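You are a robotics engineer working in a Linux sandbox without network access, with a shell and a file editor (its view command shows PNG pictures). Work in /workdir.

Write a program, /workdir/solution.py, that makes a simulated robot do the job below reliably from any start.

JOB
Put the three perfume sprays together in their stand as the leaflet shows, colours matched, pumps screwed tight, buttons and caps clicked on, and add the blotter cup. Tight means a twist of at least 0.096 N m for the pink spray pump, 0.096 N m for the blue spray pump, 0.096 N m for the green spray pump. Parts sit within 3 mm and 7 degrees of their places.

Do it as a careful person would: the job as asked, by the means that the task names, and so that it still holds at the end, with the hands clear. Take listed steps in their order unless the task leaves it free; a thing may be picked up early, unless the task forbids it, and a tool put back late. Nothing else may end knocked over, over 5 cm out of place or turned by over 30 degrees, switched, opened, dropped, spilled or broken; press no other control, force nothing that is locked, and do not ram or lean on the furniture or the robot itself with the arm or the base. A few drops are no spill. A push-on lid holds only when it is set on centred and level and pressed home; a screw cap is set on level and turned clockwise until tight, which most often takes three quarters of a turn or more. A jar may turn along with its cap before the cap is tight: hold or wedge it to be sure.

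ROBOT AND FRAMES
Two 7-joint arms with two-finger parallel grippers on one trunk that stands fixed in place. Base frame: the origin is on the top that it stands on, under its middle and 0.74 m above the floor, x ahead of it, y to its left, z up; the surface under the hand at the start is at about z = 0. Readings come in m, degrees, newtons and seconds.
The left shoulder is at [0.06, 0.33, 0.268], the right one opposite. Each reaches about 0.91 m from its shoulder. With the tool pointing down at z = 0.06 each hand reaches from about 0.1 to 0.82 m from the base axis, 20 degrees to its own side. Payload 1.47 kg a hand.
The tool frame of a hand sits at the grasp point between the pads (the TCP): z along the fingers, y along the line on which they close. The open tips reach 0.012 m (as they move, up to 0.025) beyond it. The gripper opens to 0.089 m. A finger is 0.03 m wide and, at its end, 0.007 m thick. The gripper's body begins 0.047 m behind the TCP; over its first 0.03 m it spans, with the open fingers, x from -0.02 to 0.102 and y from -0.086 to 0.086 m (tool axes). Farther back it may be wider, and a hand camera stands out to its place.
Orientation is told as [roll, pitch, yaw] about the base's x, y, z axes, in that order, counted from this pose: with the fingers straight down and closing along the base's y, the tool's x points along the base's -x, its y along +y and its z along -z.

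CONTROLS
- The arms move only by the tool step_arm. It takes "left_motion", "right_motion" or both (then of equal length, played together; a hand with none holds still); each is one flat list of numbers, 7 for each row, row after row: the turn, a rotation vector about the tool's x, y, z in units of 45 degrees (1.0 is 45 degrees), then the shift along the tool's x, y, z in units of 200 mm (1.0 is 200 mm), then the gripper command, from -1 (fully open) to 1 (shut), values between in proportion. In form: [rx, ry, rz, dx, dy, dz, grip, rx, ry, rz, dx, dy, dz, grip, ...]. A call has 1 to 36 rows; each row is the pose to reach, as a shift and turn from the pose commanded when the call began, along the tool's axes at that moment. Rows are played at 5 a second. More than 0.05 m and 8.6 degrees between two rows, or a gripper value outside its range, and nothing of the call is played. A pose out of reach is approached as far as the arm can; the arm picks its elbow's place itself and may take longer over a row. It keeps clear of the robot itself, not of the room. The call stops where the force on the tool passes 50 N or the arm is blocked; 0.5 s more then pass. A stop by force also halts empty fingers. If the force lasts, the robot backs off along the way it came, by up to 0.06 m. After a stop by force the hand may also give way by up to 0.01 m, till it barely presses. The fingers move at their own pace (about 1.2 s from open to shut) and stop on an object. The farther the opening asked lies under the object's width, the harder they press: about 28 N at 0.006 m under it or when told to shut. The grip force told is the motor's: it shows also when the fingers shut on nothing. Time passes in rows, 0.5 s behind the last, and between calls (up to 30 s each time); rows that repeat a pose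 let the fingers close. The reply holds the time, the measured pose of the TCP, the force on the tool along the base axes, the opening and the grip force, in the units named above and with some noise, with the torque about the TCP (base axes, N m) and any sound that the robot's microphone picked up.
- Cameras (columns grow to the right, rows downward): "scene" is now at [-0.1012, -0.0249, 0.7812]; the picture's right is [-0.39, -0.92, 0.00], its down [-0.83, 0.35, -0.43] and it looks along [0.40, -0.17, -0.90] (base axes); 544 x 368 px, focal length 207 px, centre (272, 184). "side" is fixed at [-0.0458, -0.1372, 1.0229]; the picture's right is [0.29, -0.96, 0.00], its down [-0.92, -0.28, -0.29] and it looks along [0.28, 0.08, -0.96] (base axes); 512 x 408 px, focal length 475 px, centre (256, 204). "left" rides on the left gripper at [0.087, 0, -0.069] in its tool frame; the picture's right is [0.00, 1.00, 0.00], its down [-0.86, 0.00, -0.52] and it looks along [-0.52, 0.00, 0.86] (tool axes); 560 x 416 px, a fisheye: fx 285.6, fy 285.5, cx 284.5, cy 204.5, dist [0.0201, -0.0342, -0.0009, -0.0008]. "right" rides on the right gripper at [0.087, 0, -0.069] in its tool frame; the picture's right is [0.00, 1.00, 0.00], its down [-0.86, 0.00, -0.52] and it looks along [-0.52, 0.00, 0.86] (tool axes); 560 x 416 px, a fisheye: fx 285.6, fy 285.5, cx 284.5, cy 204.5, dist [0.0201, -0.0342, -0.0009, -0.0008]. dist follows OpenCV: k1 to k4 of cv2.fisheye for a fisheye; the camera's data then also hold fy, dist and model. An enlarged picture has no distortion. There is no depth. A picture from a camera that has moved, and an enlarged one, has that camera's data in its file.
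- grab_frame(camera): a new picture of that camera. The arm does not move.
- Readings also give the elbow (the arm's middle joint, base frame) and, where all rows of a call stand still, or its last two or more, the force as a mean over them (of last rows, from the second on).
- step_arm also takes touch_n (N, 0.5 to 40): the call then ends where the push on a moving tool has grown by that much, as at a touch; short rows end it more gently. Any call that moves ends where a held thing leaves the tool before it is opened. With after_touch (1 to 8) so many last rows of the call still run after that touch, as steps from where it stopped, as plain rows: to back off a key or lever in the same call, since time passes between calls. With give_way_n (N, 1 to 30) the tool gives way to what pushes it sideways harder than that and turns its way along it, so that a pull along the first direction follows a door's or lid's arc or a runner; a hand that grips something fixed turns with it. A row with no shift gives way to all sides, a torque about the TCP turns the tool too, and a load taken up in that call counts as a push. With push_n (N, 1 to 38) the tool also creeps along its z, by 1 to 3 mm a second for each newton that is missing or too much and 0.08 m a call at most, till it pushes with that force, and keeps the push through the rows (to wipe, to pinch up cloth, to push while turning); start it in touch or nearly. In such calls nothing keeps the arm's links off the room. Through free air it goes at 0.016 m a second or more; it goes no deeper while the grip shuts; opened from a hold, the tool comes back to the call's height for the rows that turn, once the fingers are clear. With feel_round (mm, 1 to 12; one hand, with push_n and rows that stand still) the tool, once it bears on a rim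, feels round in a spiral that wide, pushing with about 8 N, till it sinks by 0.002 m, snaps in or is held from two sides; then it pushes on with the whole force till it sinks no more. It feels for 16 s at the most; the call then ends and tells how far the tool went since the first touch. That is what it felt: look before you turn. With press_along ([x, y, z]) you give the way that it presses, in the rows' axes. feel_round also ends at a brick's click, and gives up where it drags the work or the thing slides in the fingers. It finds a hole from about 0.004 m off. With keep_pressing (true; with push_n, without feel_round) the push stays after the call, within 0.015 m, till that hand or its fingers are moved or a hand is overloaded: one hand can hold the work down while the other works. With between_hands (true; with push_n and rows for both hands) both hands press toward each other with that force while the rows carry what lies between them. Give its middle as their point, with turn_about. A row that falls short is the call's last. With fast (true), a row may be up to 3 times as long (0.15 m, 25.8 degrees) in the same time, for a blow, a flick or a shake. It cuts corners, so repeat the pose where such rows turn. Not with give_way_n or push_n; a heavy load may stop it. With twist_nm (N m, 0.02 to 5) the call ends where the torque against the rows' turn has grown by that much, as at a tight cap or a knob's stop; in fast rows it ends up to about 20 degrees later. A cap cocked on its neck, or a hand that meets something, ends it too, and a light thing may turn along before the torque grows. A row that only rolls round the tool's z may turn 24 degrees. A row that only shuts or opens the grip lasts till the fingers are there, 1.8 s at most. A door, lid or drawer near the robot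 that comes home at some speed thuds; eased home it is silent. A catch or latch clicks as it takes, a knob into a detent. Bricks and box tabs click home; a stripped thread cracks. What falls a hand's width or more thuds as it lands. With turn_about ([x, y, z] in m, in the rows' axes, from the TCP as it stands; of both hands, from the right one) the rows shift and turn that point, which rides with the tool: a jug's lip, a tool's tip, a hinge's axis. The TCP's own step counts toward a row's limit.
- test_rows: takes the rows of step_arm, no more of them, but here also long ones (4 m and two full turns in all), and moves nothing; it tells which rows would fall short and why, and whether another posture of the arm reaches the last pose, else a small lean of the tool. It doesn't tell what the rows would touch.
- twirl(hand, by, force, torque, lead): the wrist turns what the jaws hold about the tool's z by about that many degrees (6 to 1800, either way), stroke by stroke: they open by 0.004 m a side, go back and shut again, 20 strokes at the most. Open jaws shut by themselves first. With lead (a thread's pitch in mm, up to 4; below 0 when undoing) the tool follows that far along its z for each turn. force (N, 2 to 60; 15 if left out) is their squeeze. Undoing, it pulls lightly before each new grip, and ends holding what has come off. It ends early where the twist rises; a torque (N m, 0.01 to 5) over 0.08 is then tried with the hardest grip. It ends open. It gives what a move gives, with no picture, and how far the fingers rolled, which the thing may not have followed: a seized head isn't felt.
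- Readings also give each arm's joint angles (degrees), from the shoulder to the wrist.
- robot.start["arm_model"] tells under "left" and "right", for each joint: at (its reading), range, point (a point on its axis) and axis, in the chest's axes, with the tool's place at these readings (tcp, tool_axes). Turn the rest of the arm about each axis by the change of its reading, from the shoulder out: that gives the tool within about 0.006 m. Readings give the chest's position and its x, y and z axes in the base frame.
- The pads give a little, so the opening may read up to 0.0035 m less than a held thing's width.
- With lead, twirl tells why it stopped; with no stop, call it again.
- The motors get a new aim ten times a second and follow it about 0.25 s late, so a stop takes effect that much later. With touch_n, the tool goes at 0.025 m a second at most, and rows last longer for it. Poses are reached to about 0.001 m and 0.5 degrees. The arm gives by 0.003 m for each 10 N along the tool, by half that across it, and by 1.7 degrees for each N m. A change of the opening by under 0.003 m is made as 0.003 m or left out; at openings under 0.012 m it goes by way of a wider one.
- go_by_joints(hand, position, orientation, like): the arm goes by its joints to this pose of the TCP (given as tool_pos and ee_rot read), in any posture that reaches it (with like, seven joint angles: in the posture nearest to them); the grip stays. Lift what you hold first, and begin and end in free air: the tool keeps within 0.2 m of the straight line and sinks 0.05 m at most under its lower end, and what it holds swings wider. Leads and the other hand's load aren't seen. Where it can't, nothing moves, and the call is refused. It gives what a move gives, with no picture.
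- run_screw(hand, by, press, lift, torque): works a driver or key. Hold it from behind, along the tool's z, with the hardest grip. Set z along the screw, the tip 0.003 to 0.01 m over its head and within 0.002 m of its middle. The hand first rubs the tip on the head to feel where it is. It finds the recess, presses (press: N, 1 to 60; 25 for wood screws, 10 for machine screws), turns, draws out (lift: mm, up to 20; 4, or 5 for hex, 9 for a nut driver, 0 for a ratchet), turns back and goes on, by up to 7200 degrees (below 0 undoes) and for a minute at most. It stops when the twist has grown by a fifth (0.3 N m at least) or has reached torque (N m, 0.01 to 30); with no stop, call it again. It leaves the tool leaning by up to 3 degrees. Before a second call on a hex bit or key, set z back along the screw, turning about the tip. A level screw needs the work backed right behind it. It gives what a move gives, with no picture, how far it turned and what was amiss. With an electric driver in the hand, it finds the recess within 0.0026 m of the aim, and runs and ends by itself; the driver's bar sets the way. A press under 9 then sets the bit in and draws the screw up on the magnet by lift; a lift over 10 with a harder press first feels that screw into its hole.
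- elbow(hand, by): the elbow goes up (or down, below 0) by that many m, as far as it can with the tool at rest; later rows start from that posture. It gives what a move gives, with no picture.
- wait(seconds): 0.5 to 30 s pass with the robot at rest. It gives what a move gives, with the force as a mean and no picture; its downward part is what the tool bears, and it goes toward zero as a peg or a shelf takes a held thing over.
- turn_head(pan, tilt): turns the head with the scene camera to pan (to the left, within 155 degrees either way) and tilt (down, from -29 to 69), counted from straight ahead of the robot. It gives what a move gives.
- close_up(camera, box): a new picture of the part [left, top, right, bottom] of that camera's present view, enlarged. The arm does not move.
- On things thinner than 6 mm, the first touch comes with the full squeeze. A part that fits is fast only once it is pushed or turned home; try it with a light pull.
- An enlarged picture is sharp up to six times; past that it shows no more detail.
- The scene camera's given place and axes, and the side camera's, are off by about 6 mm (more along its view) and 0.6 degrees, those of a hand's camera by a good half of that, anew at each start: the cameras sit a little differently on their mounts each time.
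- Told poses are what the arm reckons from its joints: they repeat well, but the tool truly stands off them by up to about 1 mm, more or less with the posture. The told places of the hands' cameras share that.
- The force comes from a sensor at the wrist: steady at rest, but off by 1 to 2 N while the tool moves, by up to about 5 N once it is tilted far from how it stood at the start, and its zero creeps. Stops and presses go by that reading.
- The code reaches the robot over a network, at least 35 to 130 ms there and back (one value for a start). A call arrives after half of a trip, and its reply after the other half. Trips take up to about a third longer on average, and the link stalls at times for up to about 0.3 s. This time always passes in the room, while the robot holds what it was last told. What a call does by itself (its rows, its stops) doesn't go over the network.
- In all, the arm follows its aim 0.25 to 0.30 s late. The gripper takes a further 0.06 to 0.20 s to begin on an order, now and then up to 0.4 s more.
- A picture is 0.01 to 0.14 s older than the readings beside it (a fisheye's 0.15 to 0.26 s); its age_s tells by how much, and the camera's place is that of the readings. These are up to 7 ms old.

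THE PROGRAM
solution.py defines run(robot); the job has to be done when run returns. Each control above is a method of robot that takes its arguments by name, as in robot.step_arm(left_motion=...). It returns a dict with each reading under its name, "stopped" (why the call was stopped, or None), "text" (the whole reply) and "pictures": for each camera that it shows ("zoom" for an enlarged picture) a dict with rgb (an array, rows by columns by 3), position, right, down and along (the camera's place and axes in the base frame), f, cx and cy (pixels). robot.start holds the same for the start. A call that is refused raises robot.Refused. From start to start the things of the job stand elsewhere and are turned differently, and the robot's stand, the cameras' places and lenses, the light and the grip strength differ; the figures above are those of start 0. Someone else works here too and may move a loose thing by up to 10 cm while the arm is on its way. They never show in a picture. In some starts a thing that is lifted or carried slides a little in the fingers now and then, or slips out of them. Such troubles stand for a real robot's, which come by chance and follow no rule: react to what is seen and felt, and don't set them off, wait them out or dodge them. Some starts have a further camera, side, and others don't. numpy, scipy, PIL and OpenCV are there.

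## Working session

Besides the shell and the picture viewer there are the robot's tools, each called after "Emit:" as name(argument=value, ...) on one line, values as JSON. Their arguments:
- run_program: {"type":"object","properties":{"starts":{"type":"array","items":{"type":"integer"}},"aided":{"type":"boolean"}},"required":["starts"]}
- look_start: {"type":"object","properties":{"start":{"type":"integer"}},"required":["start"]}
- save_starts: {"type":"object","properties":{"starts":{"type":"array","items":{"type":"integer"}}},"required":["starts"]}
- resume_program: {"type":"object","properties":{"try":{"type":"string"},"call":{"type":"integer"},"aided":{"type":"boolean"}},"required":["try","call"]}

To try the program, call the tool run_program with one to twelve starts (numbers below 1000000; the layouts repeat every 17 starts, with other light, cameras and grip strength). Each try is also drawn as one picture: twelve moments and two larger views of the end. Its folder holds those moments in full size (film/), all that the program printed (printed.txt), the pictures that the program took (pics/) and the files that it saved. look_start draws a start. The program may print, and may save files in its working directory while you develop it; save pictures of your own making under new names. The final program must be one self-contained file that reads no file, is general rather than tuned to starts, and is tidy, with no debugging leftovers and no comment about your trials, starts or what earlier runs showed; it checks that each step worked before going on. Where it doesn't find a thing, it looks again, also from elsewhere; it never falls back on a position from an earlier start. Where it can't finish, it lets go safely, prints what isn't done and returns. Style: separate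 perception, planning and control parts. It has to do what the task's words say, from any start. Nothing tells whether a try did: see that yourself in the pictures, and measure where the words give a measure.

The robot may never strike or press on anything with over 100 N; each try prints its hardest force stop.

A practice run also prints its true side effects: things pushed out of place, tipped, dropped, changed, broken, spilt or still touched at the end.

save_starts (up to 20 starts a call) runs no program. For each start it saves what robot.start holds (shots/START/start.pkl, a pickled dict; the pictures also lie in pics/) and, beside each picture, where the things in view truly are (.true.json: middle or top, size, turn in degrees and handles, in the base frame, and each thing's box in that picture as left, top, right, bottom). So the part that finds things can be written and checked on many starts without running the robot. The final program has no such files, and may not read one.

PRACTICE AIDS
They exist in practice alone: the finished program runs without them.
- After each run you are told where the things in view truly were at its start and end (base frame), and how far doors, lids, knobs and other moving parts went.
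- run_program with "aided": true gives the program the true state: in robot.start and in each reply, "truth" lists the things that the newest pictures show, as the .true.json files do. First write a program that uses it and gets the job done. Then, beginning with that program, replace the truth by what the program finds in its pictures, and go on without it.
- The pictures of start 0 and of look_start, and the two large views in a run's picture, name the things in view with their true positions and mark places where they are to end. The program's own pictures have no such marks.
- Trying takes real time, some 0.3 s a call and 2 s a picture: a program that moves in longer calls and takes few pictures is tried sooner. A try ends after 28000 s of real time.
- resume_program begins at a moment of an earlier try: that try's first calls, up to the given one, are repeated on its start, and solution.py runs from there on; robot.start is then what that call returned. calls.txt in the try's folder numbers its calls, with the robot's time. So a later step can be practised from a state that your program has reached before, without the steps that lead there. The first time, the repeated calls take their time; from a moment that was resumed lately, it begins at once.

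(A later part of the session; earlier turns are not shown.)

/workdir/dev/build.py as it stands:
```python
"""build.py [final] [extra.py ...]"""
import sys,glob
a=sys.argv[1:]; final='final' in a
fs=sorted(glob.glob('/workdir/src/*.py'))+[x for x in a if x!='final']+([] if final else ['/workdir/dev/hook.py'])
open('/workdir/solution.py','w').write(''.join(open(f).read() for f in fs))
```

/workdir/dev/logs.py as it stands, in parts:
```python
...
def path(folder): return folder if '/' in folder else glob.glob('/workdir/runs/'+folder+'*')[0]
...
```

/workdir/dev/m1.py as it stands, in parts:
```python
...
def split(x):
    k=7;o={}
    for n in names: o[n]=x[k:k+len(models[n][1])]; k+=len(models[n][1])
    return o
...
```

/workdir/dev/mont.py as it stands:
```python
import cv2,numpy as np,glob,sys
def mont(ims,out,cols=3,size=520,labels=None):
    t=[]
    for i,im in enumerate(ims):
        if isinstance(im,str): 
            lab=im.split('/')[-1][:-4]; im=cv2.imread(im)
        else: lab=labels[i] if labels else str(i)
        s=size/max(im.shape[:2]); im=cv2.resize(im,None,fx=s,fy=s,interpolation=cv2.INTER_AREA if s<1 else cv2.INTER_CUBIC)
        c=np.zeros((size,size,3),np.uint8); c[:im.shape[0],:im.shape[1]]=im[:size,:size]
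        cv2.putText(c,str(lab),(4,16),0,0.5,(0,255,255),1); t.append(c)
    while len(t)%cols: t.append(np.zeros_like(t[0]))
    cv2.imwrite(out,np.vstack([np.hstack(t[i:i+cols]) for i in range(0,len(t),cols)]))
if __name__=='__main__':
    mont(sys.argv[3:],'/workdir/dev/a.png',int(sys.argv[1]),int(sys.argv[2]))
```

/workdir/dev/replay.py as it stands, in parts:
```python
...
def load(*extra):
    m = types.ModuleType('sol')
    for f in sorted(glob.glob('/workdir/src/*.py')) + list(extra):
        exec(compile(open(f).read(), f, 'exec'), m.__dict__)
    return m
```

View /workdir/runs/054_start215/film.png

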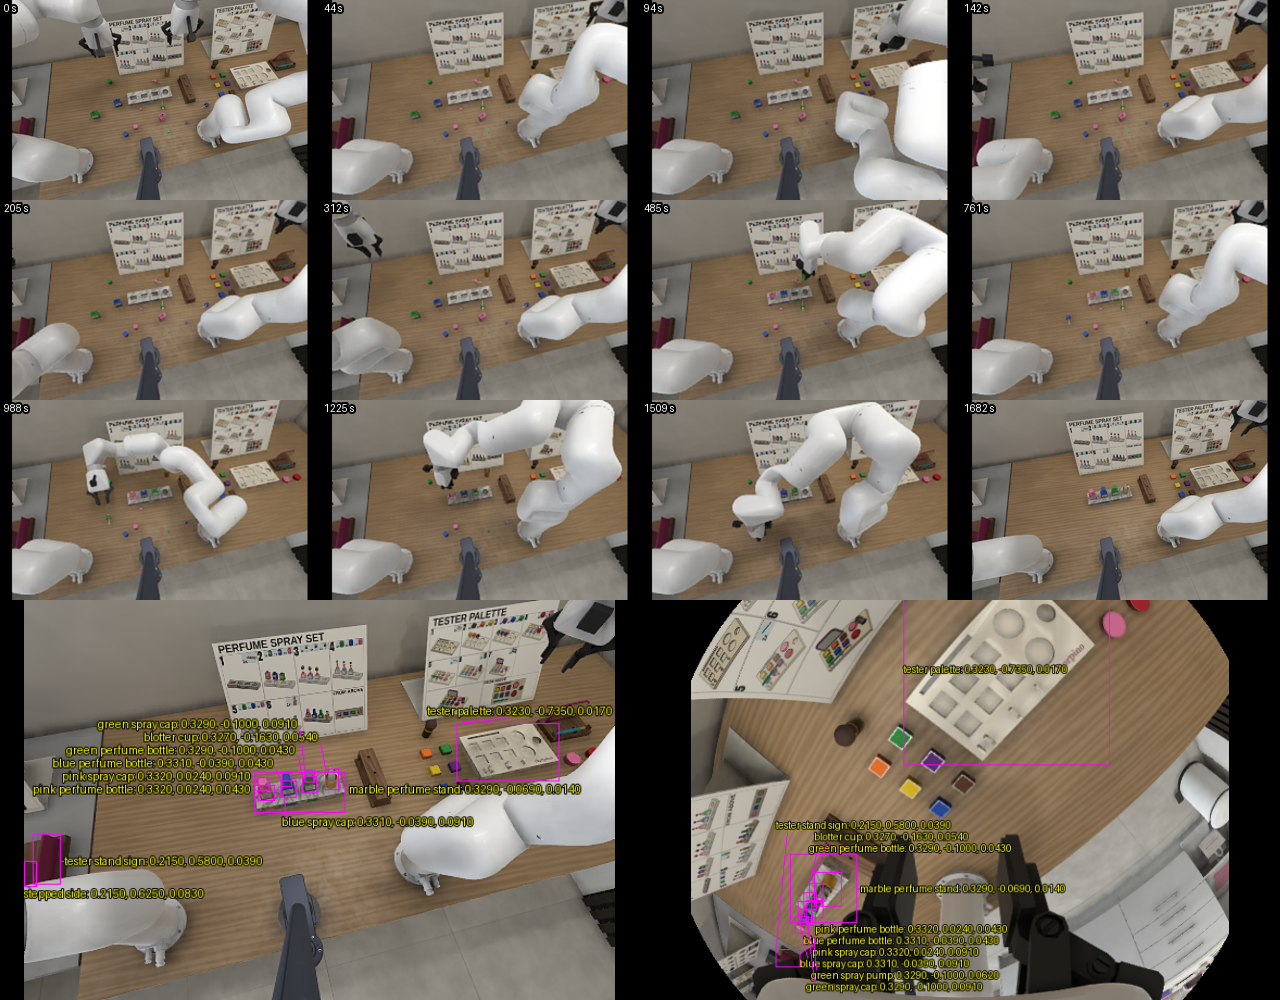

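```bash
cd /workdir && cat runs/054_start215/pics/013_zoom.json; echo; python3 - <<'E'
import json,glob,os
calls=[l.split() for l in open('runs/054_start215/calls.txt')]
print(len(calls))
pics={int(os.path.basename(f).split('_')[0]):f for f in glob.glob('runs/054_start215/pics/*.json')}
out=[]
for c in calls:
    k=int(c[0]); t=float(c[1])
    if 440<t<640:
        s=f"{k}@{t:.0f} {c[3][:4]}"
        if k in pics:
            j=json.load(open(pics[k])); s+=" "+os.path.basename(pics[k])[4:8]+str([round(x,2) for x in j.get('position',j.get('pos',[]))])
        out.append(s)
print(" | ".join(out))
E
```

```text
{"position": [0.1683, 0.0301, 0.4557], "right": [-0.9401, -0.341, -0.0033], "down": [-0.3351, 0.9218, 0.1949], "along": [-0.0634, 0.1844, -0.9809], "f": 221.6, "cx": 281.1, "cy": 270.8, "age_s": 0.196}
966
338@440 step | 339@442 step | 340@442 clos | 341@444 step | 342@446 step | 343@448 step zoom[0.33, -0.13, 0.19] | 344@449 test | 345@451 step | 346@452 step | 347@452 clos | 348@454 step | 349@456 step | 350@458 step | 351@460 step | 352@460 test | 353@460 test | 354@460 test | 355@462 step | 356@464 step | 357@464 clos | 358@466 step zoom[0.27, 0.32, 0.18] | 359@466 test | 360@466 test zoom[0.27, 0.32, 0.14] | 361@467 test | 362@468 step zoom[0.27, 0.32, 0.12] | 363@470 step | 364@470 clos zoom[0.27, 0.32, 0.12] | 365@473 step | 366@473 clos zoom[0.27, 0.32, 0.18] | 367@475 step | 368@475 clos | 369@477 step | 370@478 clos zoom[0.33, -0.01, 0.19] | 371@480 step | 372@480 clos | 373@480 test | 374@485 step | 375@487 step | 376@489 step | 377@489 clos | 378@490 step zoom[0.54, -0.4, 0.17] | 379@490 clos | 380@491 clos | 381@492 step | 382@494 step | 383@496 step | 384@498 step | 385@498 clos zoom[0.49, -0.4, 0.17] | 386@502 test | 387@503 test | 388@503 test | 389@508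 step | 390@511 step | 391@513 step | 392@513 clos | 393@516 step | 394@516 clos | 395@518 step | 396@518 clos zoom[0.49, -0.4, 0.18] | 397@520 step | 398@520 clos | 399@523 step | 400@523 clos | 401@524 test | 402@528 step | 403@532 step zoom[0.49, -0.4, 0.18] | 404@532 clos | 405@534 step zoom[0.49, -0.4, 0.14] | 406@534 clos | 407@534 clos zoom[0.49, -0.4, 0.12] | 408@536 step | 409@537 step zoom[0.49, -0.4, 0.12] | 410@541 step | 411@542 step zoom[0.49, -0.4, 0.18] | 412@544 step | 413@544 clos | 414@546 test | 415@546 test | 416@551 step | 417@554 step zoom[0.32, -0.19, 0.19] | 418@557 step | 419@557 clos zoom[0.32, -0.19, 0.15] | 420@557 test zoom[0.32, -0.19, 0.15] | 421@559 step | 422@559 clos | 423@562 step | 424@562 clos | 425@565 step zoom[0.33, -0.19, 0.19] | 426@565 clos | 427@630 twir
```

```bash
cd /workdir && cat src/70_arm.py src/55_route.py
```

```text
# ----------------------------------------------------------------------------
# Control: one arm with its gripper and camera
# ----------------------------------------------------------------------------

class Trouble(Exception):
    """A step did not go as planned. The message tells what was seen."""


class Blocked(Trouble):
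    """An arm did not get to where it was sent."""


class Dropped(Trouble):
    """A part has left the fingers."""


class Link:
    """Calls the robot, and keeps its latest readings and what it heard."""

    def __init__(self, robot):
        self.robot = robot
        self.readings = robot.start
        self.sounds = []

    def call(self, control, **arguments):
        try:
            reply = getattr(self.robot, control)(**arguments)
        except self.robot.Refused as refusal:
            raise Blocked(f"{control} was refused: {refusal}") from refusal
        if "left_tool_pos" in reply:
            self.readings = reply
        self.sounds += [line for line in reply["text"].splitlines() if line.startswith("heard")]
        return reply

    def clicked(self):
        return any("snap" in sound or "click" in sound for sound in self.sounds)


class Arm:
    ROWS_PER_CALL = 20
    GIVE = 0.0005      # metres by which the arm yields to each newton
    OUTWARD = 0.42     # a push downward also drives the hand away from the shoulder, by this share

    def __init__(self, link, hand):
        self.link, self.hand = link, hand
        self.chain = Chain(link.robot.start, hand)
        self.lens = link.robot.start["pictures"][hand]
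        self.aim = self.pose
        self.asked_opening = self.opening
        self.told_mounts = [inverse(self.pose) @ camera_pose(self.lens)]
        self.mount = self.told_mounts[0]
        self.table_tone = None

    def read(self, name):
        return np.array(self.link.readings[f"{self.hand}_{name}"], float)

    @property
    def pose(self):
        axes = Rotation.from_euler("xyz", self.read("ee_rot"), degrees=True).as_matrix()
        return frame(axes @ FINGERS_DOWN, self.read("tool_pos"))

    @property
    def joints(self):
        return np.radians(self.read("joint angles"))

    @property
    def opening(self):
        return float(self.read("grip_width"))

    @property
    def force(self):
        return self.read("mean force" if f"{self.hand}_mean force" in self.link.readings else "ft_force")

    def rows(self, poses):
        steps = inverse(self.aim) @ np.array(poses)
        turns = Rotation.from_matrix(steps[:, :3, :3]).as_rotvec(degrees=True)
        for before, after in zip(turns, turns[1:]):
            if np.linalg.norm(after - before) > 180:
                after -= 360 * unit(after)
        rows = np.column_stack([turns / 45, steps[:, :3, 3] / 0.2,
                                np.full(len(poses), np.clip(1 - 2 * self.asked_opening / FULL_OPENING, -1, 1))])
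        return {f"{self.hand}_motion": rows.ravel().tolist()}

    def play(self, poses, **guards):
        """Send the poses as rows. Returns why the robot stopped short, or None."""
        for first in range(0, len(poses), self.ROWS_PER_CALL):
            batch = poses[first:first + self.ROWS_PER_CALL]
            stopped = self.link.call("step_arm", **self.rows(batch), **guards)["stopped"]
            self.aim = self.pose if stopped else batch[-1]
            if stopped and "left the tool" in stopped:
                raise Dropped(f"the part slipped out of the {self.hand} hand")
            if stopped:
                return stopped
        return None

    def move(self, *poses, stride=0.04, slack=0.004):
        """Go through free air, and come to rest at the last pose, or within the slack of it."""
        stopped = self.play(subdivide([self.aim, *poses], stride, 8) + [poses[-1]] * 2)
        distance, angle = gap_between(self.pose, poses[-1])
        self.aim = blend(self.aim, self.pose, 1.0 if distance > 0.004 or angle > 2.5 else 0.5)
        if stopped or distance > slack or angle > 625 * slack:
            raise Blocked(f"the {self.hand} arm fell short of a pose ({stopped or 'no stop was told'})")

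    def settle(self, pose):
        """Go to a pose close by, and correct till it is met closely."""
        for _ in range(3):
            self.move(pose, stride=0.01)
            distance, angle = gap_between(self.pose, pose)
            if distance < 0.0006 and angle < 0.6:
                return

    def feel(self, pose, newtons, stride=0.005):
        """Go slowly toward the pose. Returns whether something was touched on the way."""
        stopped = self.play(subdivide([self.aim, pose], stride, 4) + [pose] * 2, touch_n=newtons)
        if stopped and "force on the tool changed" not in stopped:
            raise Blocked(f"the {self.hand} arm was stopped: {stopped}")
        return bool(stopped)

    def push(self, newtons, floor, until=lambda: False):
        """Push straight down with up to this force, the TCP going no lower than floor, then ease off."""
        start = self.pose[:3, 3]
        inward = unit((self.chain.shoulder - start) * (1, 1, 0))
        self.play([self.aim] * 2)
        zero, force, correction, hardest = self.force, np.zeros(3), np.zeros(3), 0.0
        for _ in range(40):
            sink = np.clip((newtons - force[2]) * self.GIVE * 1.2, 0.001, 0.0025)
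            step = correction - sink * Z + inward * sink * self.OUTWARD * (force[2] > 1 or newtons > 15)
            stopped = self.play([shifted(self.aim, step)] * 3)
            force = self.force - zero
            hardest = max(hardest, force[2])
            if stopped or hardest >= newtons or self.pose[2, 3] <= floor or until():
                break
            drift = (self.pose[:3, 3] - start) * (0.7 if newtons > 15 else 0)
            correction = (0.7 * self.GIVE * force - drift) * (1, 1, 0)
        reached = self.pose
        self.play([blend(self.aim, reached, share) for share in (0.35, 0.7, 1, 1, 1)])
        return hardest

    def grip(self, opening):
        self.asked_opening = opening
        self.play([self.aim] * 2)
        return self.opening

    def reaches(self, route, *last):
        """The robot's own word on whether it can follow the route and go on to the last poses."""
        poses = [route[k] for k in np.unique(np.linspace(0, len(route) - 1, 32).round().astype(int))] + list(last)
        return "every row is in reach" in self.link.call("test_rows", **self.rows(poses))["text"]

    def take_posture(self, pose, joints=None):
        """Go to the pose with the joints near the given ones, or with the elbow plainly up."""
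        joints = self.chain.solve([pose])[0][0] if joints is None else joints
        angles = Rotation.from_matrix(pose[:3, :3] @ FINGERS_DOWN).as_euler("xyz", degrees=True)
        stopped = self.link.call("go_by_joints", hand=self.hand, position=pose[:3, 3].tolist(),
                                 orientation=angles.tolist(), like=np.degrees(joints).tolist())["stopped"]
        self.aim = self.pose
        if stopped:
            raise Blocked(f"the {self.hand} arm was stopped: {stopped}")

    def twirl(self, degrees, torque):
        """Screw in what lies between the fingers. Returns whether the torque was reached."""
        reply = self.link.call("twirl", hand=self.hand, by=degrees, force=20, torque=torque, lead=THREAD_PITCH * 1000)
        self.aim, self.asked_opening = self.pose, self.opening
        return "rose to the torque" in (reply["stopped"] or "")

    def look(self, point=None, radius=None):
        """A close-up of a ball round the point, or with no point the widest square picture."""
        middle, half = np.array([self.lens["cx"], self.lens["cy"]]), np.inf
        size = np.array(self.lens["rgb"].shape[1::-1])
        if point is not None:
            local = transform(inverse(self.pose @ self.mount), point)
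            middle = middle + self.lens["f"] * np.radians(angle_between(local, Z)) * unit(local[:2])
            half = self.lens["f"] * radius / np.linalg.norm(local)
        half = np.clip(half, 45, size.min() / 2)
        middle = np.clip(middle, half, size - half)
        box = np.concatenate([middle - half, middle + half]).round().astype(int).tolist()
        picture = self.link.call("close_up", camera=self.hand, box=box)["pictures"]["zoom"]
        self.told_mounts.append(inverse(self.pose) @ camera_pose(picture))
        told = np.median(self.told_mounts, axis=0)
        tool = camera_pose(picture) @ inverse(frame(nearest_axes(told[:3, :3]), told[:3, 3]))
        return View(picture, self.hand, tool, self.mount, self.opening, self.table_tone)

    def calibrate(self):
        """Find the camera's true place from its view of the fingers. Returns whether that worked."""
        self.table_tone = self.table_tone or self.look().table
        views = []
        for opening in (0.085, 0.05, 0.02):
            self.grip(opening)
            views.append(self.look(transform(self.pose, 0.01 * Z), 0.016 + opening / 2))
        mount, agreement = fit_mount(views, self.told_mounts[-1])
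        self.grip(0.0)
        if agreement > 0.4:
            self.mount = mount
        return agreement > 0.4


# ----------------------------------------------------------------------------
# Planning: clearance and routes
# ----------------------------------------------------------------------------

CRUISE = 0.36
PLUMB_LIFT = 0.08    # a route goes straight up and comes straight down by at least this much
WALL_GAP = 0.04
OWN_BODY = ("mast", "base")    # the robot keeps its arms off these by itself
STATIONS = ((-70, 0.26), (-42, 0.40), (-25, 0.24), (-15, 0.46), (20, 0.42),
            (-10, 0.22, 0, 90), (10, 0.22, 0, -90), (30, 0.24), (70, 0.3))
PARKING = (50, 0.42, 0)
TUCKED = np.radians([25, -15, -75, 107, -15, 84, 0])    # parked, with the shoulder's bulge turned to the rear


def station_pose(chain, azimuth, radius, lean=20, twist=0):
    """A place to look from. The azimuth and the hand's twist count outward, away from the other arm."""
    side = np.sign(chain.shoulder[1])
    return frame(tool_axes(side * (azimuth + twist) + 180, lean),
                 chain.shoulder * (1, 1, 0) + turn(Z, side * azimuth) @ (radius, 0, CRUISE))


def carried(poses, points):
    """The points, given in a moving frame, at each of its poses."""
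    poses = np.asarray(poses)
    return points @ poses[:, :3, :3].swapaxes(1, 2) + poses[:, None, :3, 3]


@functools.lru_cache(maxsize=None)
def finger_skin(*openings):
    """Points on the fingers, the closer together the nearer the tips."""
    return np.vstack([solid.skin(0.004 if k < 4 else 0.009)
                      for opening in openings for k, solid in enumerate(finger_solids(opening))])


BODY_SKIN = np.vstack([solid.skin(0.014) for solid in GRIPPER_BODY])


def body_clearance(world, tools, ignored=(), coarseness=1):
    """For each tool pose, the room round the gripper's body and camera, less an allowance."""
    points = carried(tools, BODY_SKIN[::coarseness])
    return np.minimum(world.clearance(points, ignored), points[..., 2]).min(axis=1) - 0.004


def own_clearance(world, tools, opening):
    """For each tool pose, the room left before the robot holds its fingers back from its own body."""
    balls = np.array([(0, side * y, z) for y, z in ((0.026 + 0.45 * opening, -0.045), (0.004 + 0.5 * opening, 0.012))
                      for side in (-1, 1)])
    distances = np.min([fixture.distance(carried(tools, balls)) for fixture in world.fixtures], axis=0)
    return (distances - (0.042, 0.042, 0.022, 0.022)).min(axis=1)


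def link_clearance(world, chain, joints, ignored=()):
    """For each posture, the room round wrist and forearm, less an allowance."""
    centres, radii = chain.links(joints)
    return (np.minimum(world.clearance(centres, ignored, 0.1), centres[..., 2]) - radii).min(axis=1) - 0.008


def wrist_clearance(world, tools):
    """For each tool pose, the room round the wrist, on whichever side of the tool's axis the robot may put it."""
    return world.clearance(carried(tools, Cylinder.ring(0.08, -0.247, 12)), OWN_BODY, 0.1).min(axis=1) - 0.05


def is_cramped(world, chain, joints, goal):
    """Whether the arm, going on from this posture to the goal and a little past it, comes nearer to things than planned."""
    goals = [goal, goal @ frame(origin=0.06 * Z)]
    own, plain = (link_clearance(world, chain, postures, OWN_BODY).min()
                  for postures, _ in (chain.solve(goals, [joints] * 2, plain=False), chain.solve(goals)))
    return own < min(plain - 0.008, 0)


def raised(chain, pose, height, guess):
    """The pose lifted to this height, and the posture there. High up, a pose near it that is within reach will do."""
    lifted = shifted(pose, (height - pose[2, 3]) * Z)
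    joints = np.clip(chain.solve([lifted], [guess])[0], *chain.LIMITS.T)
    nearest = chain.forward(joints)[0][0]
    return nearest if gap_between(nearest, lifted)[0] < height - pose[2, 3] - PLUMB_LIFT else lifted, joints[0]


def plan_route(world, chain, joints, start, goal, openings, held=None):
    """Poses that lead up, across (well off the wall) and down to the goal, and the posture there.

    held is the thing in the hand, placed in the tool's frame.
    """
    ignored = (held.name,) if held else ()
    load = [transform(held.pose, solid.skin(0.01)) for solid in held.solids] if held else []
    skin = np.vstack([finger_skin(*np.round(openings, 2))[::3]] + load)
    levels = np.array([start[2, 3], np.clip(start[2, 3], goal[2, 3], goal[2, 3] + 0.06)])
    guesses = joints, chain.solve([goal])[0][0]
    for height in np.append(np.arange(levels.min(), CRUISE, 0.03), CRUISE):
        heights = np.maximum(levels, height)
        ends, (first, last) = zip(*[raised(chain, *end) for end in zip((start, goal), heights, guesses)])
        shares = np.linspace(0, 1, 2 + int(np.abs(last - first).max() / 0.1))[:, None]
        postures = first + shares * (last - first)
        across = chain.forward(postures)[0]
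        across[:, 2, 3] = np.linspace(*heights, len(across))
        centres, radii = chain.links(postures)
        farthest = np.maximum(carried(across, np.vstack([skin, BODY_SKIN]))[..., 0].max(axis=1), (centres[..., 0] + radii).max(axis=1))
        across[:, 0, 3] -= np.maximum(farthest + WALL_GAP - world.back, 0)
        across[[0, -1]] = ends
        postures = chain.solve(across, postures, 8)[0]
        points = carried(across, skin)
        room = np.min([np.minimum(world.clearance(points, ignored), points[..., 2]).min(axis=1), wrist_clearance(world, across),
                       body_clearance(world, across, ignored), link_clearance(world, chain, postures, ignored)], axis=0)
        if room.min() > 0.018 or (room.min() > 0.006 and room.min() >= min(room[0], room[-1]) - 0.001):
            break
    rise, fall = [shifted(pose, min(z - pose[2, 3], PLUMB_LIFT) * Z) for pose, z in zip((start, goal), heights)]
    return [rise, *across, fall, goal], last
```

```bash
cd /workdir && python3 dev/build.py dev/spy.py && cat dev/spy.py dev/hook.py dev/ov.sh dev/logs.py
```

```text
# ---- dev spying (truth comparisons in aided runs) ----
_Arm_feel,_Arm_push=Arm.feel,Arm.push
_N={'marble perfume stand':'stand','pump holder':'holder','blotter cup':'cup'}
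def _truth():
    for n,k,r in _L.log[::-1][:3]:
        if isinstance(r,dict) and r.get('truth'): return {_N.get(t['name'],t['name'].replace(' spray','').replace(' perfume','')):t for t in r['truth']}
    return {}
def _mm(v): return str((np.asarray(v)*1000).round(1).tolist()).replace(' ','')
def _lev(arm):
    y=unit(arm.pose[:3,1]*(1,1,0)); return np.column_stack([np.cross(y,-Z),y,Z])
def _wrap(cls,name,after=None,before=None):
    f=getattr(cls,name)
    def g(s,*a,**k):
        if before: before(s,*a,**k)
        r=f(s,*a,**k)
        if after: after(r,s,*a,**k)
        return r
    setattr(cls,name,g)
def _desc(h): return f"c{h.cost:.1f} tilt{angle_between(h.tool[:3,2],-Z):.0f} cam{heading(h.tool[:3,0]):.0f} o{h.opening*1000:.0f} e{len(h.empty)} l{len(h.loaded)}"
def _tr(r,s,p):
    if not r: return
    g=r.grip; c=transform(inverse(g.pose),p.solids[0].centre)
    print('PLAN',p.name,r.hand,f"{r.cost:.1f} fam{g.family[0]}/{g.family[1]*15-165} w{g.width*1000:.0f} u{c[0]*1000:.0f} v{(fingertip(g.width)-c[2])*1000:.0f} to{r.goal.pose[:3,3].round(3)} |",_desc(r.pick),'|',_desc(r.place),'t',_L.log[-1][2].get('t'))
_wrap(Planner,'transfer',_tr)
_ft=fit_thing
def fit_thing(*a,**k):
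    global _F
    r=_ft(*a,**k); _F=(globals().get('_F',[])+[r])[-3:]; return r
def _me(r,s,arm,thing,views,**k):
    t=_truth().get(thing.name)
    print('  meas',thing.name,f'a{_F[-2].agreement:.2f}/{_F[-2].samples}',t and _mm((r.centre-t['centre'])@_lev(arm)))
_wrap(Handler,'measure',_me)
def _ch0(s,arm,*a,**k):
    global _B0
    _B0=s.crew.held[arm.hand]
def _ch(r,s,arm,*a,**k):
    h=s.crew.held[arm.hand]; t=_truth().get(h.name); L=_lev(arm); b=h.at(arm.pose@h.pose); o=h.at(arm.pose@_B0.pose)
    ch=gap_between(b.pose,o.pose)
    print('  hold',f'w{arm.opening*1000:.1f}',f'CHANGED {_mm((b.centre-o.centre)@L)} {ch[1]:.1f}' if ch[0]>1e-5 else '',t and f"truth-belief {_mm((t['centre']-b.centre)@L)} tilt {t.get('tilt',0)} vs {angle_between(b.axis,Z):.0f}")
_wrap(Handler,'check_hold',_ch,_ch0)
def _st(r,arm,tool):
    job=_J[0]; T=_truth(); h=job.crew.held.get(arm.hand)
    if not h: return
    t=T.get(h.name); sup=T.get(support_of(h))
    if t and sup and h.at(tool@h.pose).axis[2]>.9 and job.world['stand'].distance(tool[:3,3]*(1,1,0))<.01:
        c=np.array(sup['centre'])
        if sup is T.get('stand'):
            x=turn(Z,sup['yaw'])[:,0]; c=c+x*np.sign(x@job.world['stand'].pose[:3,0])*job.world.pockets.get(h.colour,CUP_POCKET)
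        print('  AIM error',_mm(((t['centre']+tool[:3,3]-arm.pose[:3,3]-c)@_lev(arm))[:2]))
_wrap(Arm,'settle',None,lambda arm,tool:_st(None,arm,tool))
_J=[]
_wrap(Job,'__init__',lambda r,s,robot:_J.insert(0,s))
def _fe(r,s,pose,n,stride=None):
    if r or stride: print('  feel',r,'short by',_mm((s.pose[:3,3]-pose[:3,3])@_lev(s)),'F',(s.force@_lev(s)).round(1))
_wrap(Arm,'feel',_fe)
_wrap(Arm,'push',lambda r,s,n,fl,*a: print('  push',n,round(r,1),'over floor',_mm(s.pose[2,3]-fl),*[x[7:] for x in s.link.sounds]))
_wrap(Arm,'twirl',lambda r,s,*a: print('  twirl',r,_L.log[-1][2]['text'].splitlines()[0][:150]))
def _in(r,s,arm,p):
    t=_truth().get(p.name); print('  insp',p.name,' '.join(f'{f.agreement:.2f}' for f in _F),_mm(seat_offset(s.world,r)-Z*SEATS[p.kind].home),t and f"err {_mm(r.centre-t['centre'])}")
_wrap(Handler,'inspect',_in)
_wrap(Crew,"first_out_of_reach",lambda r,s,arm,h: r and print("  VETO",[x is r for x in h],_L.log[-1][2]["text"].split("(")[-1][:70]))
_wrap(Planner,'visit',lambda r,s,p: r and print('VISIT',p.name,r.hand,_desc(r.hold)))
_wrap(Crew,'unwind',None,lambda s,arm: print('  UNWIND',arm.hand,_L.log[-1][2]['text'].splitlines()[0][:120]))
def _fa(r,s,m):
    t=[t for n,k,x in _L.log[-60:] if isinstance(x,dict) for t in x.get('truth') or [] if t['name'].replace(' spray','').replace(' perfume','').replace('blotter ','')==m.name]
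    print('REFOUND',m.name,r.centre.round(3),r.axis.round(2),t and (t[-1]['centre'],t[-1].get('tilt')))
_wrap(Job,'find_again',_fa)


# ---- dev logging ----
import pickle as _pk, time as _tm, traceback as _tb
def _light(r):
    if not isinstance(r, dict) or not r.get("pictures"): return r
    enc = lambda rgb: cv2.imencode(".jpg", np.asarray(rgb)[..., ::-1], [cv2.IMWRITE_JPEG_QUALITY, 93, cv2.IMWRITE_JPEG_SAMPLING_FACTOR, cv2.IMWRITE_JPEG_SAMPLING_FACTOR_444])[1].tobytes()
    return {**r, "pictures": {k: {**p, "rgb": enc(p["rgb"])} for k, p in r["pictures"].items()}}
class _Logged:
    def __init__(s, robot):
        s._r = robot; s.start = robot.start; s.Refused = robot.Refused; s.log = []; s.spent = {}; s.f = open("calls.pkl", "wb")
        s.add("start", {}, robot.start)
    def add(s, name, kw, r):
        _pk.dump((name, kw, _light(r)), s.f); s.f.flush()
        s.log.append((name, kw, {k: v for k, v in r.items() if k != "pictures"} if isinstance(r, dict) else r))
    def __getattr__(s, name):
        f = getattr(s._r, name)
        def call(**kw):
            t = _tm.time()
            try: r = f(**kw)
            except s.Refused as e:
                s.add(name, kw, str(e)); raise
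            finally: s.spent[name] = s.spent.get(name, 0) + _tm.time() - t
            s.add(name, kw, r); return r
        return call
def _state(job):
    w = job.world; pack = lambda d: {k: (p.kind, p.colour, p.pose) for k, p in d.items()}
    return dict(things=pack(w.things), last=pack(w.last_seen), held=pack(job.crew.held), pockets=w.pockets, back=w.back, heights=w.clutter.heights.astype(np.float16),
                arms={h: (a.mount, np.median(a.told_mounts, axis=0), a.table_tone, a.aim, a.asked_opening) for h, a in job.crew.arms.items()},
                done=set(job.done), busy=job.planner.busy_hand, set_downs=dict(job.planner.set_downs))
def _restore(job, s):
    w = job.world; unpack = lambda d: {k: Thing(*v) for k, v in d.items()}
    w.things, w.last_seen, w.pockets, w.back, w.clutter = unpack(s["things"]), unpack(s["last"]), s["pockets"], s["back"], Clutter(s["heights"].astype(float))
    job.crew.held.update(unpack(s["held"])); job.done = set(s["done"]); job.planner.busy_hand = s["busy"]; job.planner.set_downs.update(s["set_downs"])
    for h, a in job.crew.arms.items():
        a.mount, told, a.table_tone, a.aim, a.asked_opening = s["arms"][h]; a.told_mounts = [told] * 9
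_advance = Job.advance
def _ckpt(job):
    import gzip
    with gzip.open("states.pkl.gz", "ab") as f: _pk.dump((len(_L.log) - 1, _state(job)), f)
def _adv(job, model):
    _ckpt(job); return _advance(job, model)
Job.advance = _adv
_run = run
def run(robot):
    global _L, print
    _L = _Logged(robot); t = _tm.time()
    import builtins, resource
    print = lambda *a: builtins.print(f"[{len(_L.log)-1}]", *a, file=_out, flush=True)
    _out = open("dev.txt", "w")
    try:
        if "_RESUME" in globals():
            start, state = _RESUME; now = _L.start; _L.start = start
            job = Job(_L); job.crew.link.readings = now if "left_tool_pos" in now else _L.wait(seconds=0.5); _restore(job, state); job.take_stock = lambda: None
            globals().get("experiment", Job.do)(job)
        else: _run(_L)
    except Exception: print("CRASH", *_tb.format_exc().splitlines()[-7:])
    finally:
        print("real s", round(_tm.time() - t), "cpu", round(_tm.process_time()), "MB", resource.getrusage(0).ru_maxrss // 1000, {k: round(v) for k, v in _L.spent.items()}); _out.close()
for d in runs/$1_start*; do echo == $d; tail -3 $d/printed.txt; grep -E "Trouble|VETO|REFOUND|Stopped|real s|CHANGED|Not done|All parts" $d/dev.txt | cut -c1-130; done
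"""read(folder) -> list of (name, kw, reply) ; states(folder) -> {call: state} ; Run(folder).view(k), .world(k), .truth(k)"""
import pickle,gzip,cv2,numpy as np,sys,glob
sys.path.insert(0,'/workdir/dev')
def _all(f):
    out=[]
    try:
        while True: out.append(pickle.load(f))
    except EOFError: return out
def path(folder): return folder if '/' in folder else glob.glob('/workdir/runs/'+folder+'*')[0]
def read(folder): return _all(open(path(folder)+'/calls.pkl','rb'))
def states(folder): return dict(_all(gzip.open(path(folder)+'/states.pkl.gz','rb')))
def full(r):
    if not isinstance(r,dict) or not r.get('pictures'): return r
    return {**r,'pictures':{k:{**p,'rgb':cv2.imdecode(np.frombuffer(p['rgb'],np.uint8),1)[...,::-1].copy()} for k,p in r['pictures'].items()}}
class Run:
    def __init__(s,folder,first=None):
        from replay import load
        s.m=load(); s.log=read(folder); s.states=states(folder); s.start=full((read(first) if first else s.log)[0][2])
        s.chains={k:s.m.Chain(s.start,k) for k in s.m.HANDS}
    def state(s,k): return s.states[max([j for j in s.states if j<=k] or [min(s.states)])]
    def world(s,k):
        m,t=s.m,s.state(k); w=m.World([c.shoulder for c in s.chains.values()])
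        w.things={n:m.Thing(*v) for n,v in t['things'].items()}; w.last_seen={n:m.Thing(*v) for n,v in t['last'].items()}
        w.pockets,w.back,w.clutter=t['pockets'],t['back'],m.Clutter(t['heights'].astype(float)); return w
    def readings(s,k): return next(x[2] for x in s.log[k::-1] if isinstance(x[2],dict) and 'left_grip_width' in x[2])
    def view(s,k):
        m=s.m; n,kw,rep=s.log[k]; hand=kw['camera']; pic=full(rep)['pictures']['zoom']; mount,told,tone=s.state(k)['arms'][hand][:3]
        return m.View(pic,hand,m.camera_pose(pic)@m.inverse(m.frame(m.nearest_axes(told[:3,:3]),told[:3,3])),mount,s.readings(k)[hand+'_grip_width'],tone)
    def looks(s,a,b): return [k for k in range(a,min(b,len(s.log))) if s.log[k][0]=='close_up']
    def truth(s,k):
        from data import short
        return {short(t['name']):t for t in s.log[k][2].get('truth') or []}
```

Emit:
run_program(starts=[215,216], aided=true)

```text
start 215: the program ran to its end; ended at 1778 s after 914 calls; force stops 0; side effects: none; picture: runs/055_start215/film.png
truly, at the start (base frame, m): marble perfume stand middle [0.329, -0.069, 0.014], turned -92.0 degrees; pink perfume bottle middle [0.18, -0.107, 0.031], turned -69.0 degrees; blue perfume bottle middle [0.319, 0.113, 0.031], turned -82.0 degrees; green perfume bottle middle [0.276, 0.237, 0.031], turned -86.0 degrees; blotter cup middle [0.457, -0.207, 0.042], turned -18.0 degrees; pink spray pump middle [0.417, -0.135, 0.012], turned 60.0 degrees; pink spray button middle [0.261, -0.005, 0.007], turned 149.0 degrees; pink spray cap middle [0.164, 0.04, 0.014], turned -47.0 degrees; blue spray pump middle [0.195, -0.362, 0.012], turned -70.0 degrees; blue spray button middle [0.125, -0.229, 0.007], turned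 144.0 degrees; blue spray cap middle [0.139, 0.096, 0.014], turned -164.0 degrees; green spray pump middle [0.252, -0.127, 0.012], turned 172.0 degrees; green spray button middle [0.102, -0.12, 0.007], turned 10.0 degrees; green spray cap middle [0.481, 0.145, 0.014], turned 92.0 degrees; pump holder middle [0.32, -0.29, 0.025], turned -90.0 degrees; perfume spray leaflet middle [0.614, -0.13, 0.133], turned -92.0 degrees
truly, at the end (base frame, m): marble perfume stand middle [0.329, -0.069, 0.014], turned -92.0 degrees; pink perfume bottle middle [0.332, 0.024, 0.043], turned -91.0 degrees; blue perfume bottle middle [0.331, -0.039, 0.043], turned -91.0 degrees; green perfume bottle middle [0.329, -0.101, 0.043], turned -92.0 degrees; blotter cup middle [0.327, -0.163, 0.054], turned 70.0 degrees; pink spray pump middle [0.332, 0.024, 0.062], turned 118.0 degrees; pink spray button middle [0.332, 0.024, 0.092], turned 44.0 degrees; pink spray cap middle [0.332, 0.024, 0.091], turned -64.0 degrees; blue spray pump middle [0.331, -0.039, 0.062], turned -59.0 degrees; blue spray cap middle [0.331, -0.039, 0.091], turned 165.0 degrees; green spray pump middle [0.329, -0.101, 0.062], turned -6.0 degrees; green spray cap middle [0.329, -0.101, 0.091], turned 91.0 degrees; stepped side middle [0.215, 0.67, 0.083], turned -90.0 degrees; stepped side middle [0.215, 0.625, 0.083], turned -90.0 degrees; tester stand sign middle [0.215, 0.58, 0.039], turned -180.0 degrees; tester palette middle [0.323, -0.735, 0.017], turned -90.0 degrees

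start 216: the program ran to its end; ended at 1516 s after 938 calls; force stops 0; side effects: none; picture: runs/055_start216/film.png
truly, at the start (base frame, m): marble perfume stand middle [0.36, -0.027, 0.014], turned -85.0 degrees; pink perfume bottle middle [0.359, 0.285, 0.031], turned -65.0 degrees; blue perfume bottle middle [0.222, 0.085, 0.031], turned -77.0 degrees; green perfume bottle middle [0.171, 0.264, 0.031], turned 129.0 degrees; blotter cup middle [0.127, -0.062, 0.042], turned 53.0 degrees; pink spray pump middle [0.28, -0.254, 0.02], turned 107.0 degrees; pink spray button middle [0.18, -0.299, 0.007], turned 167.0 degrees; pink spray cap middle [0.133, 0.129, 0.014], turned 42.0 degrees; blue spray pump middle [0.473, -0.198, 0.012], turned -169.0 degrees; blue spray button middle [0.236, -0.09, 0.007], turned -131.0 degrees; blue spray cap middle [0.342, 0.165, 0.014], turned -138.0 degrees; green spray pump middle [0.234, -0.192, 0.02], turned 4.0 degrees; green spray button middle [0.28, -0.089, 0.007], turned -42.0 degrees; green spray cap middle [0.111, 0.032, 0.014], turned 118.0 degrees; perfume spray leaflet middle [0.586, 0.026, 0.133], turned -85.0 degrees; pump holder middle [0.309, -0.214, 0.025], turned -87.0 degrees
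truly, at the end (base frame, m): marble perfume stand middle [0.36, -0.027, 0.014], turned -85.0 degrees; pink perfume bottle middle [0.352, 0.066, 0.043], turned -85.0 degrees; blue perfume bottle middle [0.357, 0.005, 0.043], turned -85.0 degrees; green perfume bottle middle [0.362, -0.057, 0.043], turned 96.0 degrees; blotter cup middle [0.367, -0.12, 0.054], turned 73.0 degrees; pink spray pump middle [0.352, 0.066, 0.062], turned 36.0 degrees; pink spray button middle [0.352, 0.066, 0.092], turned 130.0 degrees; pink spray cap middle [0.352, 0.066, 0.091], turned 16.0 degrees; blue spray pump middle [0.357, 0.005, 0.062], turned 33.0 degrees; blue spray button middle [0.357, 0.005, 0.092], turned -112.0 degrees; blue spray cap middle [0.357, 0.005, 0.092], turned -149.0 degrees; green spray pump middle [0.362, -0.057, 0.062], turned -118.0 degrees; green spray button middle [0.362, -0.057, 0.092], turned -37.0 degrees; green spray cap middle [0.362, -0.057, 0.091], turned 108.0 degrees; stepped side middle [0.215, 0.675, 0.083], turned -90.0 degrees; stepped side middle [0.215, 0.72, 0.083], turned -90.0 degrees
```

```bash
cd /workdir && export PYTHONPATH=dev:$PYTHONPATH OMP_NUM_THREADS=1; sh dev/ov.sh 055; grep -E "PLAN|VISIT|UNWIND" runs/055_start215/dev.txt | cut -c1-190
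```

```text
== runs/055_start215
[388]   VETO [True, False] row 17: the arm is stretched; short by 0.049 m and 6.0 degrees; anothe
[393]   VETO [False, True] row 14: the arm is stretched; short by 0.011 m and 1.0 degrees; anothe
[395]   VETO [False, True] row 19: the arm is stretched; short by 0.172 m and 0.0 degrees; anothe
[397]   VETO [False, True] 1 is at the shoulder); short by 0.029 m and 0.0 degrees; another postu
[399]   VETO [False, True] row 15: the arm is stretched; short by 0.014 m and 2.0 degrees; anothe
[401]   VETO [False, True] row 29: the arm would meet the robot's body; short by 0.065 m and 6.0 
[403]   VETO [False, True] row 13: the arm is stretched; short by 0.014 m and 2.0 degrees; anothe
[405]   VETO [False, True] row 15: the arm is stretched; short by 0.014 m and 2.0 degrees; anothe
[727] Trouble: the green button is not seen on its seat.
[733] REFOUND green button [ 0.328 -0.101  0.091] [0. 0. 1.] ([0.329, -0.1, 0.092], 0)
[870]   VETO [True, False] row 16: the arm is stretched; short by 0.009 m and 2.0 degrees; anothe
[914] All parts are fitted.
[914] real s 3068 cpu 432 MB 727 {'step_arm': 1540, 'test_rows': 380, 'close_up': 273, 'go_by_joints': 54, 'twirl': 400}
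== runs/055_start216
[353]   VETO [True, False] row 19: the arm is stretched; short by 0.022 m and 3.0 degrees; anothe
[465] Trouble: the blue pump is 5 mm and 0 degrees off where it was.
[540]   VETO [False, True] row 33: the arm would meet the robot's body; short by 0.006 m and 0.0 
[574]   VETO [True] row 2: the arm would meet the other arm; short by 0.065 m and 0.0 degr
[576] Trouble: the left arm fell short of a pose (no stop was told).
[938] All parts are fitted.
[938] real s 2675 cpu 293 MB 751 {'step_arm': 1511, 'test_rows': 187, 'go_by_joints': 47, 'close_up': 255, 'twirl': 389}
[238] PLAN pink bottle left 0.0 fam0/0 w24 u0 v3 to[0.332 0.023 0.012] | c0.0 tilt0 cam-69 o38 e1 l1 | c0.0 tilt0 cam-92 o38 e1 l1 t None
[270] PLAN blue bottle left 0.3 fam0/0 w24 u0 v3 to[ 0.33  -0.039  0.012] | c0.2 tilt0 cam-82 o38 e1 l1 | c0.0 tilt0 cam-92 o38 e1 l1 t None
[296] PLAN green bottle right 0.4 fam0/0 w24 u0 v3 to[ 0.328 -0.101  0.012] | c0.2 tilt0 cam93 o38 e1 l1 | c0.3 tilt0 cam88 o38 e1 l1 t None
[337] PLAN pink pump right 3.7 fam0/75 w24 u-6 v4 to[0.332 0.023 0.07 ] | c0.2 tilt15 cam60 o38 e1 l1 | c2.8 tilt75 cam-62 o38 e1 l1 t None
[363] VISIT pink pump right c0.2 tilt0 cam58 o38 e1 l1
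[381] PLAN blue pump left 2.3 fam0/90 w24 u0 v5 to[0.244 0.175 0.012] | c1.1 tilt15 cam-70 o38 e1 l1 | c0.9 tilt15 cam0 o38 e1 l1 t None
[388]   UNWIND left left hand would fall short: row 17, 18, 19, 20, 21, 22, 23, 24, 25, 26 (row 17: the arm is stretched; short by 0.049 m a
[393] PLAN blue pump left 1.3 fam0/90 w24 u0 v5 to[ 0.197 -0.045  0.012] | c1.0 tilt15 cam-70 o38 e1 l1 | c0.0 tilt0 cam-60 o38 e1 l1 t None
[395]   UNWIND left left hand would fall short: row 19, 20, 21, 22, 23 (row 19: the arm is stretched; short by 0.172 m and 0.0 degrees; anot
[395] PLAN blue pump left 1.5 fam0/90 w24 u0 v5 to[0.37  0.297 0.012] | c1.0 tilt15 cam-70 o38 e1 l1 | c0.2 tilt15 cam30 o38 e1 l1 t None
[397]   UNWIND left left hand would fall short: row 18, 19 (row 18: joint 3 at its end (1 is at the shoulder); short by 0.029 m and 0.0 degr
[397] PLAN blue pump left 1.7 fam0/90 w24 u0 v5 to[0.322 0.23  0.012] | c1.0 tilt15 cam-70 o38 e1 l1 | c0.3 tilt15 cam-60 o38 e1 l1 t None
[399]   UNWIND left left hand would fall short: row 15 (row 15: the arm is stretched; short by 0.014 m and 2.0 degrees; another posture of t
[399] PLAN blue pump left 1.5 fam0/90 w24 u0 v5 to[0.328 0.18  0.012] | c1.0 tilt15 cam-70 o38 e1 l1 | c0.2 tilt15 cam-120 o38 e1 l1 t None
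[401]   UNWIND left left hand would fall short: row 29, 30, 31, 32, 33, 34 (row 29: the arm would meet the robot's body; short by 0.065 m an
[401] PLAN blue pump left 1.6 fam0/90 w24 u0 v5 to[0.381 0.2   0.012] | c1.0 tilt15 cam-70 o38 e1 l1 | c0.3 tilt15 cam180 o38 e1 l1 t None
[403]   UNWIND left left hand would fall short: row 13 (row 13: the arm is stretched; short by 0.014 m and 2.0 degrees; another posture of t
[403] PLAN blue pump left 1.7 fam0/90 w24 u0 v5 to[0.322 0.305 0.012] | c1.0 tilt15 cam-70 o38 e1 l1 | c0.4 tilt15 cam-60 o38 e1 l1 t None
[405]   UNWIND left left hand would fall short: row 15 (row 15: the arm is stretched; short by 0.014 m and 2.0 degrees; another posture of t
[405] PLAN blue pump left 1.9 fam0/90 w24 u0 v5 to[ 0.269 -0.4    0.012] | c1.0 tilt15 cam-70 o38 e1 l1 | c0.6 tilt15 cam-0 o38 e1 l1 t None
[428] PLAN blue pump right 6.8 fam0/60 w24 u-0 v3 to[ 0.33  -0.039  0.074] | c1.2 tilt30 cam-0 o38 e1 l1 | c4.3 tilt60 cam103 o38 e1 l1 t 878.0
[429]   UNWIND left left hand would fall short: row 3, 4, 5, 6, 7 (row 3: the arm is stretched; short by 0.083 m and 2.0 degrees; another po
[463] VISIT blue pump right c0.2 tilt0 cam43 o38 e1 l1
[481] PLAN green pump right 0.8 fam0/90 w24 u0 v5 to[0.244 0.175 0.012] | c0.4 tilt15 cam172 o38 e1 l1 | c0.1 tilt0 cam-0 o38 e1 l1 t None
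[505] PLAN green pump right 4.1 fam0/-30 w24 u-6 v3 to[ 0.328 -0.101  0.07 ] | c1.7 tilt60 cam180 o38 e1 l1 | c1.0 tilt30 cam28 o38 e1 l1 t 1116.0
[533] VISIT green pump right c0.3 tilt0 cam43 o38 e1 l1
[548] PLAN pink button right 1.6 fam0/0 w13 u0 v5 to[0.332 0.023 0.085] | c0.1 tilt0 cam165 o27 e1 l1 | c0.4 tilt0 cam58 o27 e1 l1 t None
[621] VISIT pink button right c0.0 tilt0 cam58 o0 e1 l1
[642] PLAN blue button left 3.4 fam0/-15 w13 u3 v2 to[ 0.33  -0.039  0.085] | c1.1 tilt15 cam30 o27 e1 l3 | c0.6 tilt15 cam-47 o27 e1 l1 t None
[683] PLAN green button left 2.1 fam0/15 w13 u-9 v3 to[ 0.328 -0.101  0.085] | c0.3 tilt15 cam-165 o27 e1 l1 | c0.4 tilt15 cam-62 o27 e1 l1 t None
[728] VISIT green button left c0.0 tilt0 cam-17 o0 e1 l1
[733] VISIT green button left c0.2 tilt0 cam-17 o0 e1 l1
[760] PLAN pink cap right 0.8 fam0/0 w24 u0 v9 to[0.332 0.023 0.077] | c0.2 tilt0 cam75 o38 e1 l1 | c0.3 tilt0 cam58 o38 e1 l1 t None
[800] PLAN blue cap right 0.5 fam0/0 w24 u0 v9 to[ 0.33  -0.039  0.077] | c0.0 tilt0 cam75 o38 e1 l1 | c0.2 tilt0 cam43 o38 e1 l1 t None
[832] PLAN green cap right 0.5 fam0/0 w24 u0 v9 to[ 0.328 -0.101  0.077] | c0.0 tilt0 cam45 o38 e1 l1 | c0.2 tilt0 cam43 o38 e1 l1 t None
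[864] PLAN cup left 0.7 fam0/0 w34 u-9 v-1 to[ 0.326 -0.163  0.012] | c0.3 tilt0 cam-150 o48 e1 l1 | c0.2 tilt0 cam-62 o48 e1 l1 t None
[870]   UNWIND left left hand would fall short: row 16, 17, 18, 19, 20, 21, 22, 23 (row 16: the arm is stretched; short by 0.009 m and 2.0 d
```

```bash
cd /workdir && export PYTHONPATH=dev:$PYTHONPATH OMP_NUM_THREADS=1; ls runs/054_start215/pics/3[5-9]*.png runs/054_start215/pics/40*.png | xargs -n1 basename | tr '\n' ' '; python3 - <<'E'
import cv2,json
from mont import mont
ks=[366,370,378,385,396,403]
mont([cv2.imread(f'runs/054_start215/pics/{k}_zoom.png') for k in ks],'dev/a.png',3,380,[str(k) for k in ks])
for k in ks: print(k,json.load(open(f'runs/054_start215/pics/{k}_zoom.json')))
E
```

```text
358_zoom.png 360_zoom.png 362_zoom.png 364_zoom.png 366_zoom.png 370_zoom.png 378_zoom.png 385_zoom.png 396_zoom.png 403_zoom.png 405_zoom.png 407_zoom.png 409_zoom.png 366 {'position': [0.2716, 0.3232, 0.177], 'right': [0.9978, 0.0659, 0.0041], 'down': [0.0541, -0.8524, 0.5201], 'along': [0.0377, -0.5187, -0.8542], 'f': 511.7, 'cx': 301.8, 'cy': 95.0, 'age_s': 0.195}
370 {'position': [0.3316, -0.0139, 0.1932], 'right': [0.9996, -0.027, -0.0057], 'down': [-0.0202, -0.8554, 0.5176], 'along': [-0.0188, -0.5172, -0.8556], 'f': 219.3, 'cx': 294.2, 'cy': 270.4, 'age_s': 0.21}
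378 {'position': [0.5366, -0.4011, 0.1673], 'right': [-0.0005, -1.0, -0.0016], 'down': [-0.8564, -0.0005, 0.5164], 'along': [-0.5164, 0.0017, -0.8564], 'f': 511.7, 'cx': 301.8, 'cy': 95.0, 'age_s': 0.192}
385 {'position': [0.4863, -0.4011, 0.1676], 'right': [-0.0002, -1.0, -0.0007], 'down': [-0.8575, -0.0002, 0.5146], 'along': [-0.5146, 0.0007, -0.8575], 'f': 511.7, 'cx': 301.8, 'cy': 95.0, 'age_s': 0.201}
396 {'position': [0.4863, -0.3999, 0.1775], 'right': [0.0, -1.0, 0.0089], 'down': [-0.8572, 0.0046, 0.5149], 'along': [-0.515, -0.0077, -0.8572], 'f': 856.9, 'cx': 303.6, 'cy': 274.7, 'age_s': 0.186}
403 {'position': [0.4927, -0.402, 0.1771], 'right': [-0.0214, -0.9998, -0.0016], 'down': [-0.8537, 0.0175, 0.5205], 'along': [-0.5204, 0.0125, -0.8539], 'f': 853.9, 'cx': 300.1, 'cy': 276.4, 'age_s': 0.198}
```

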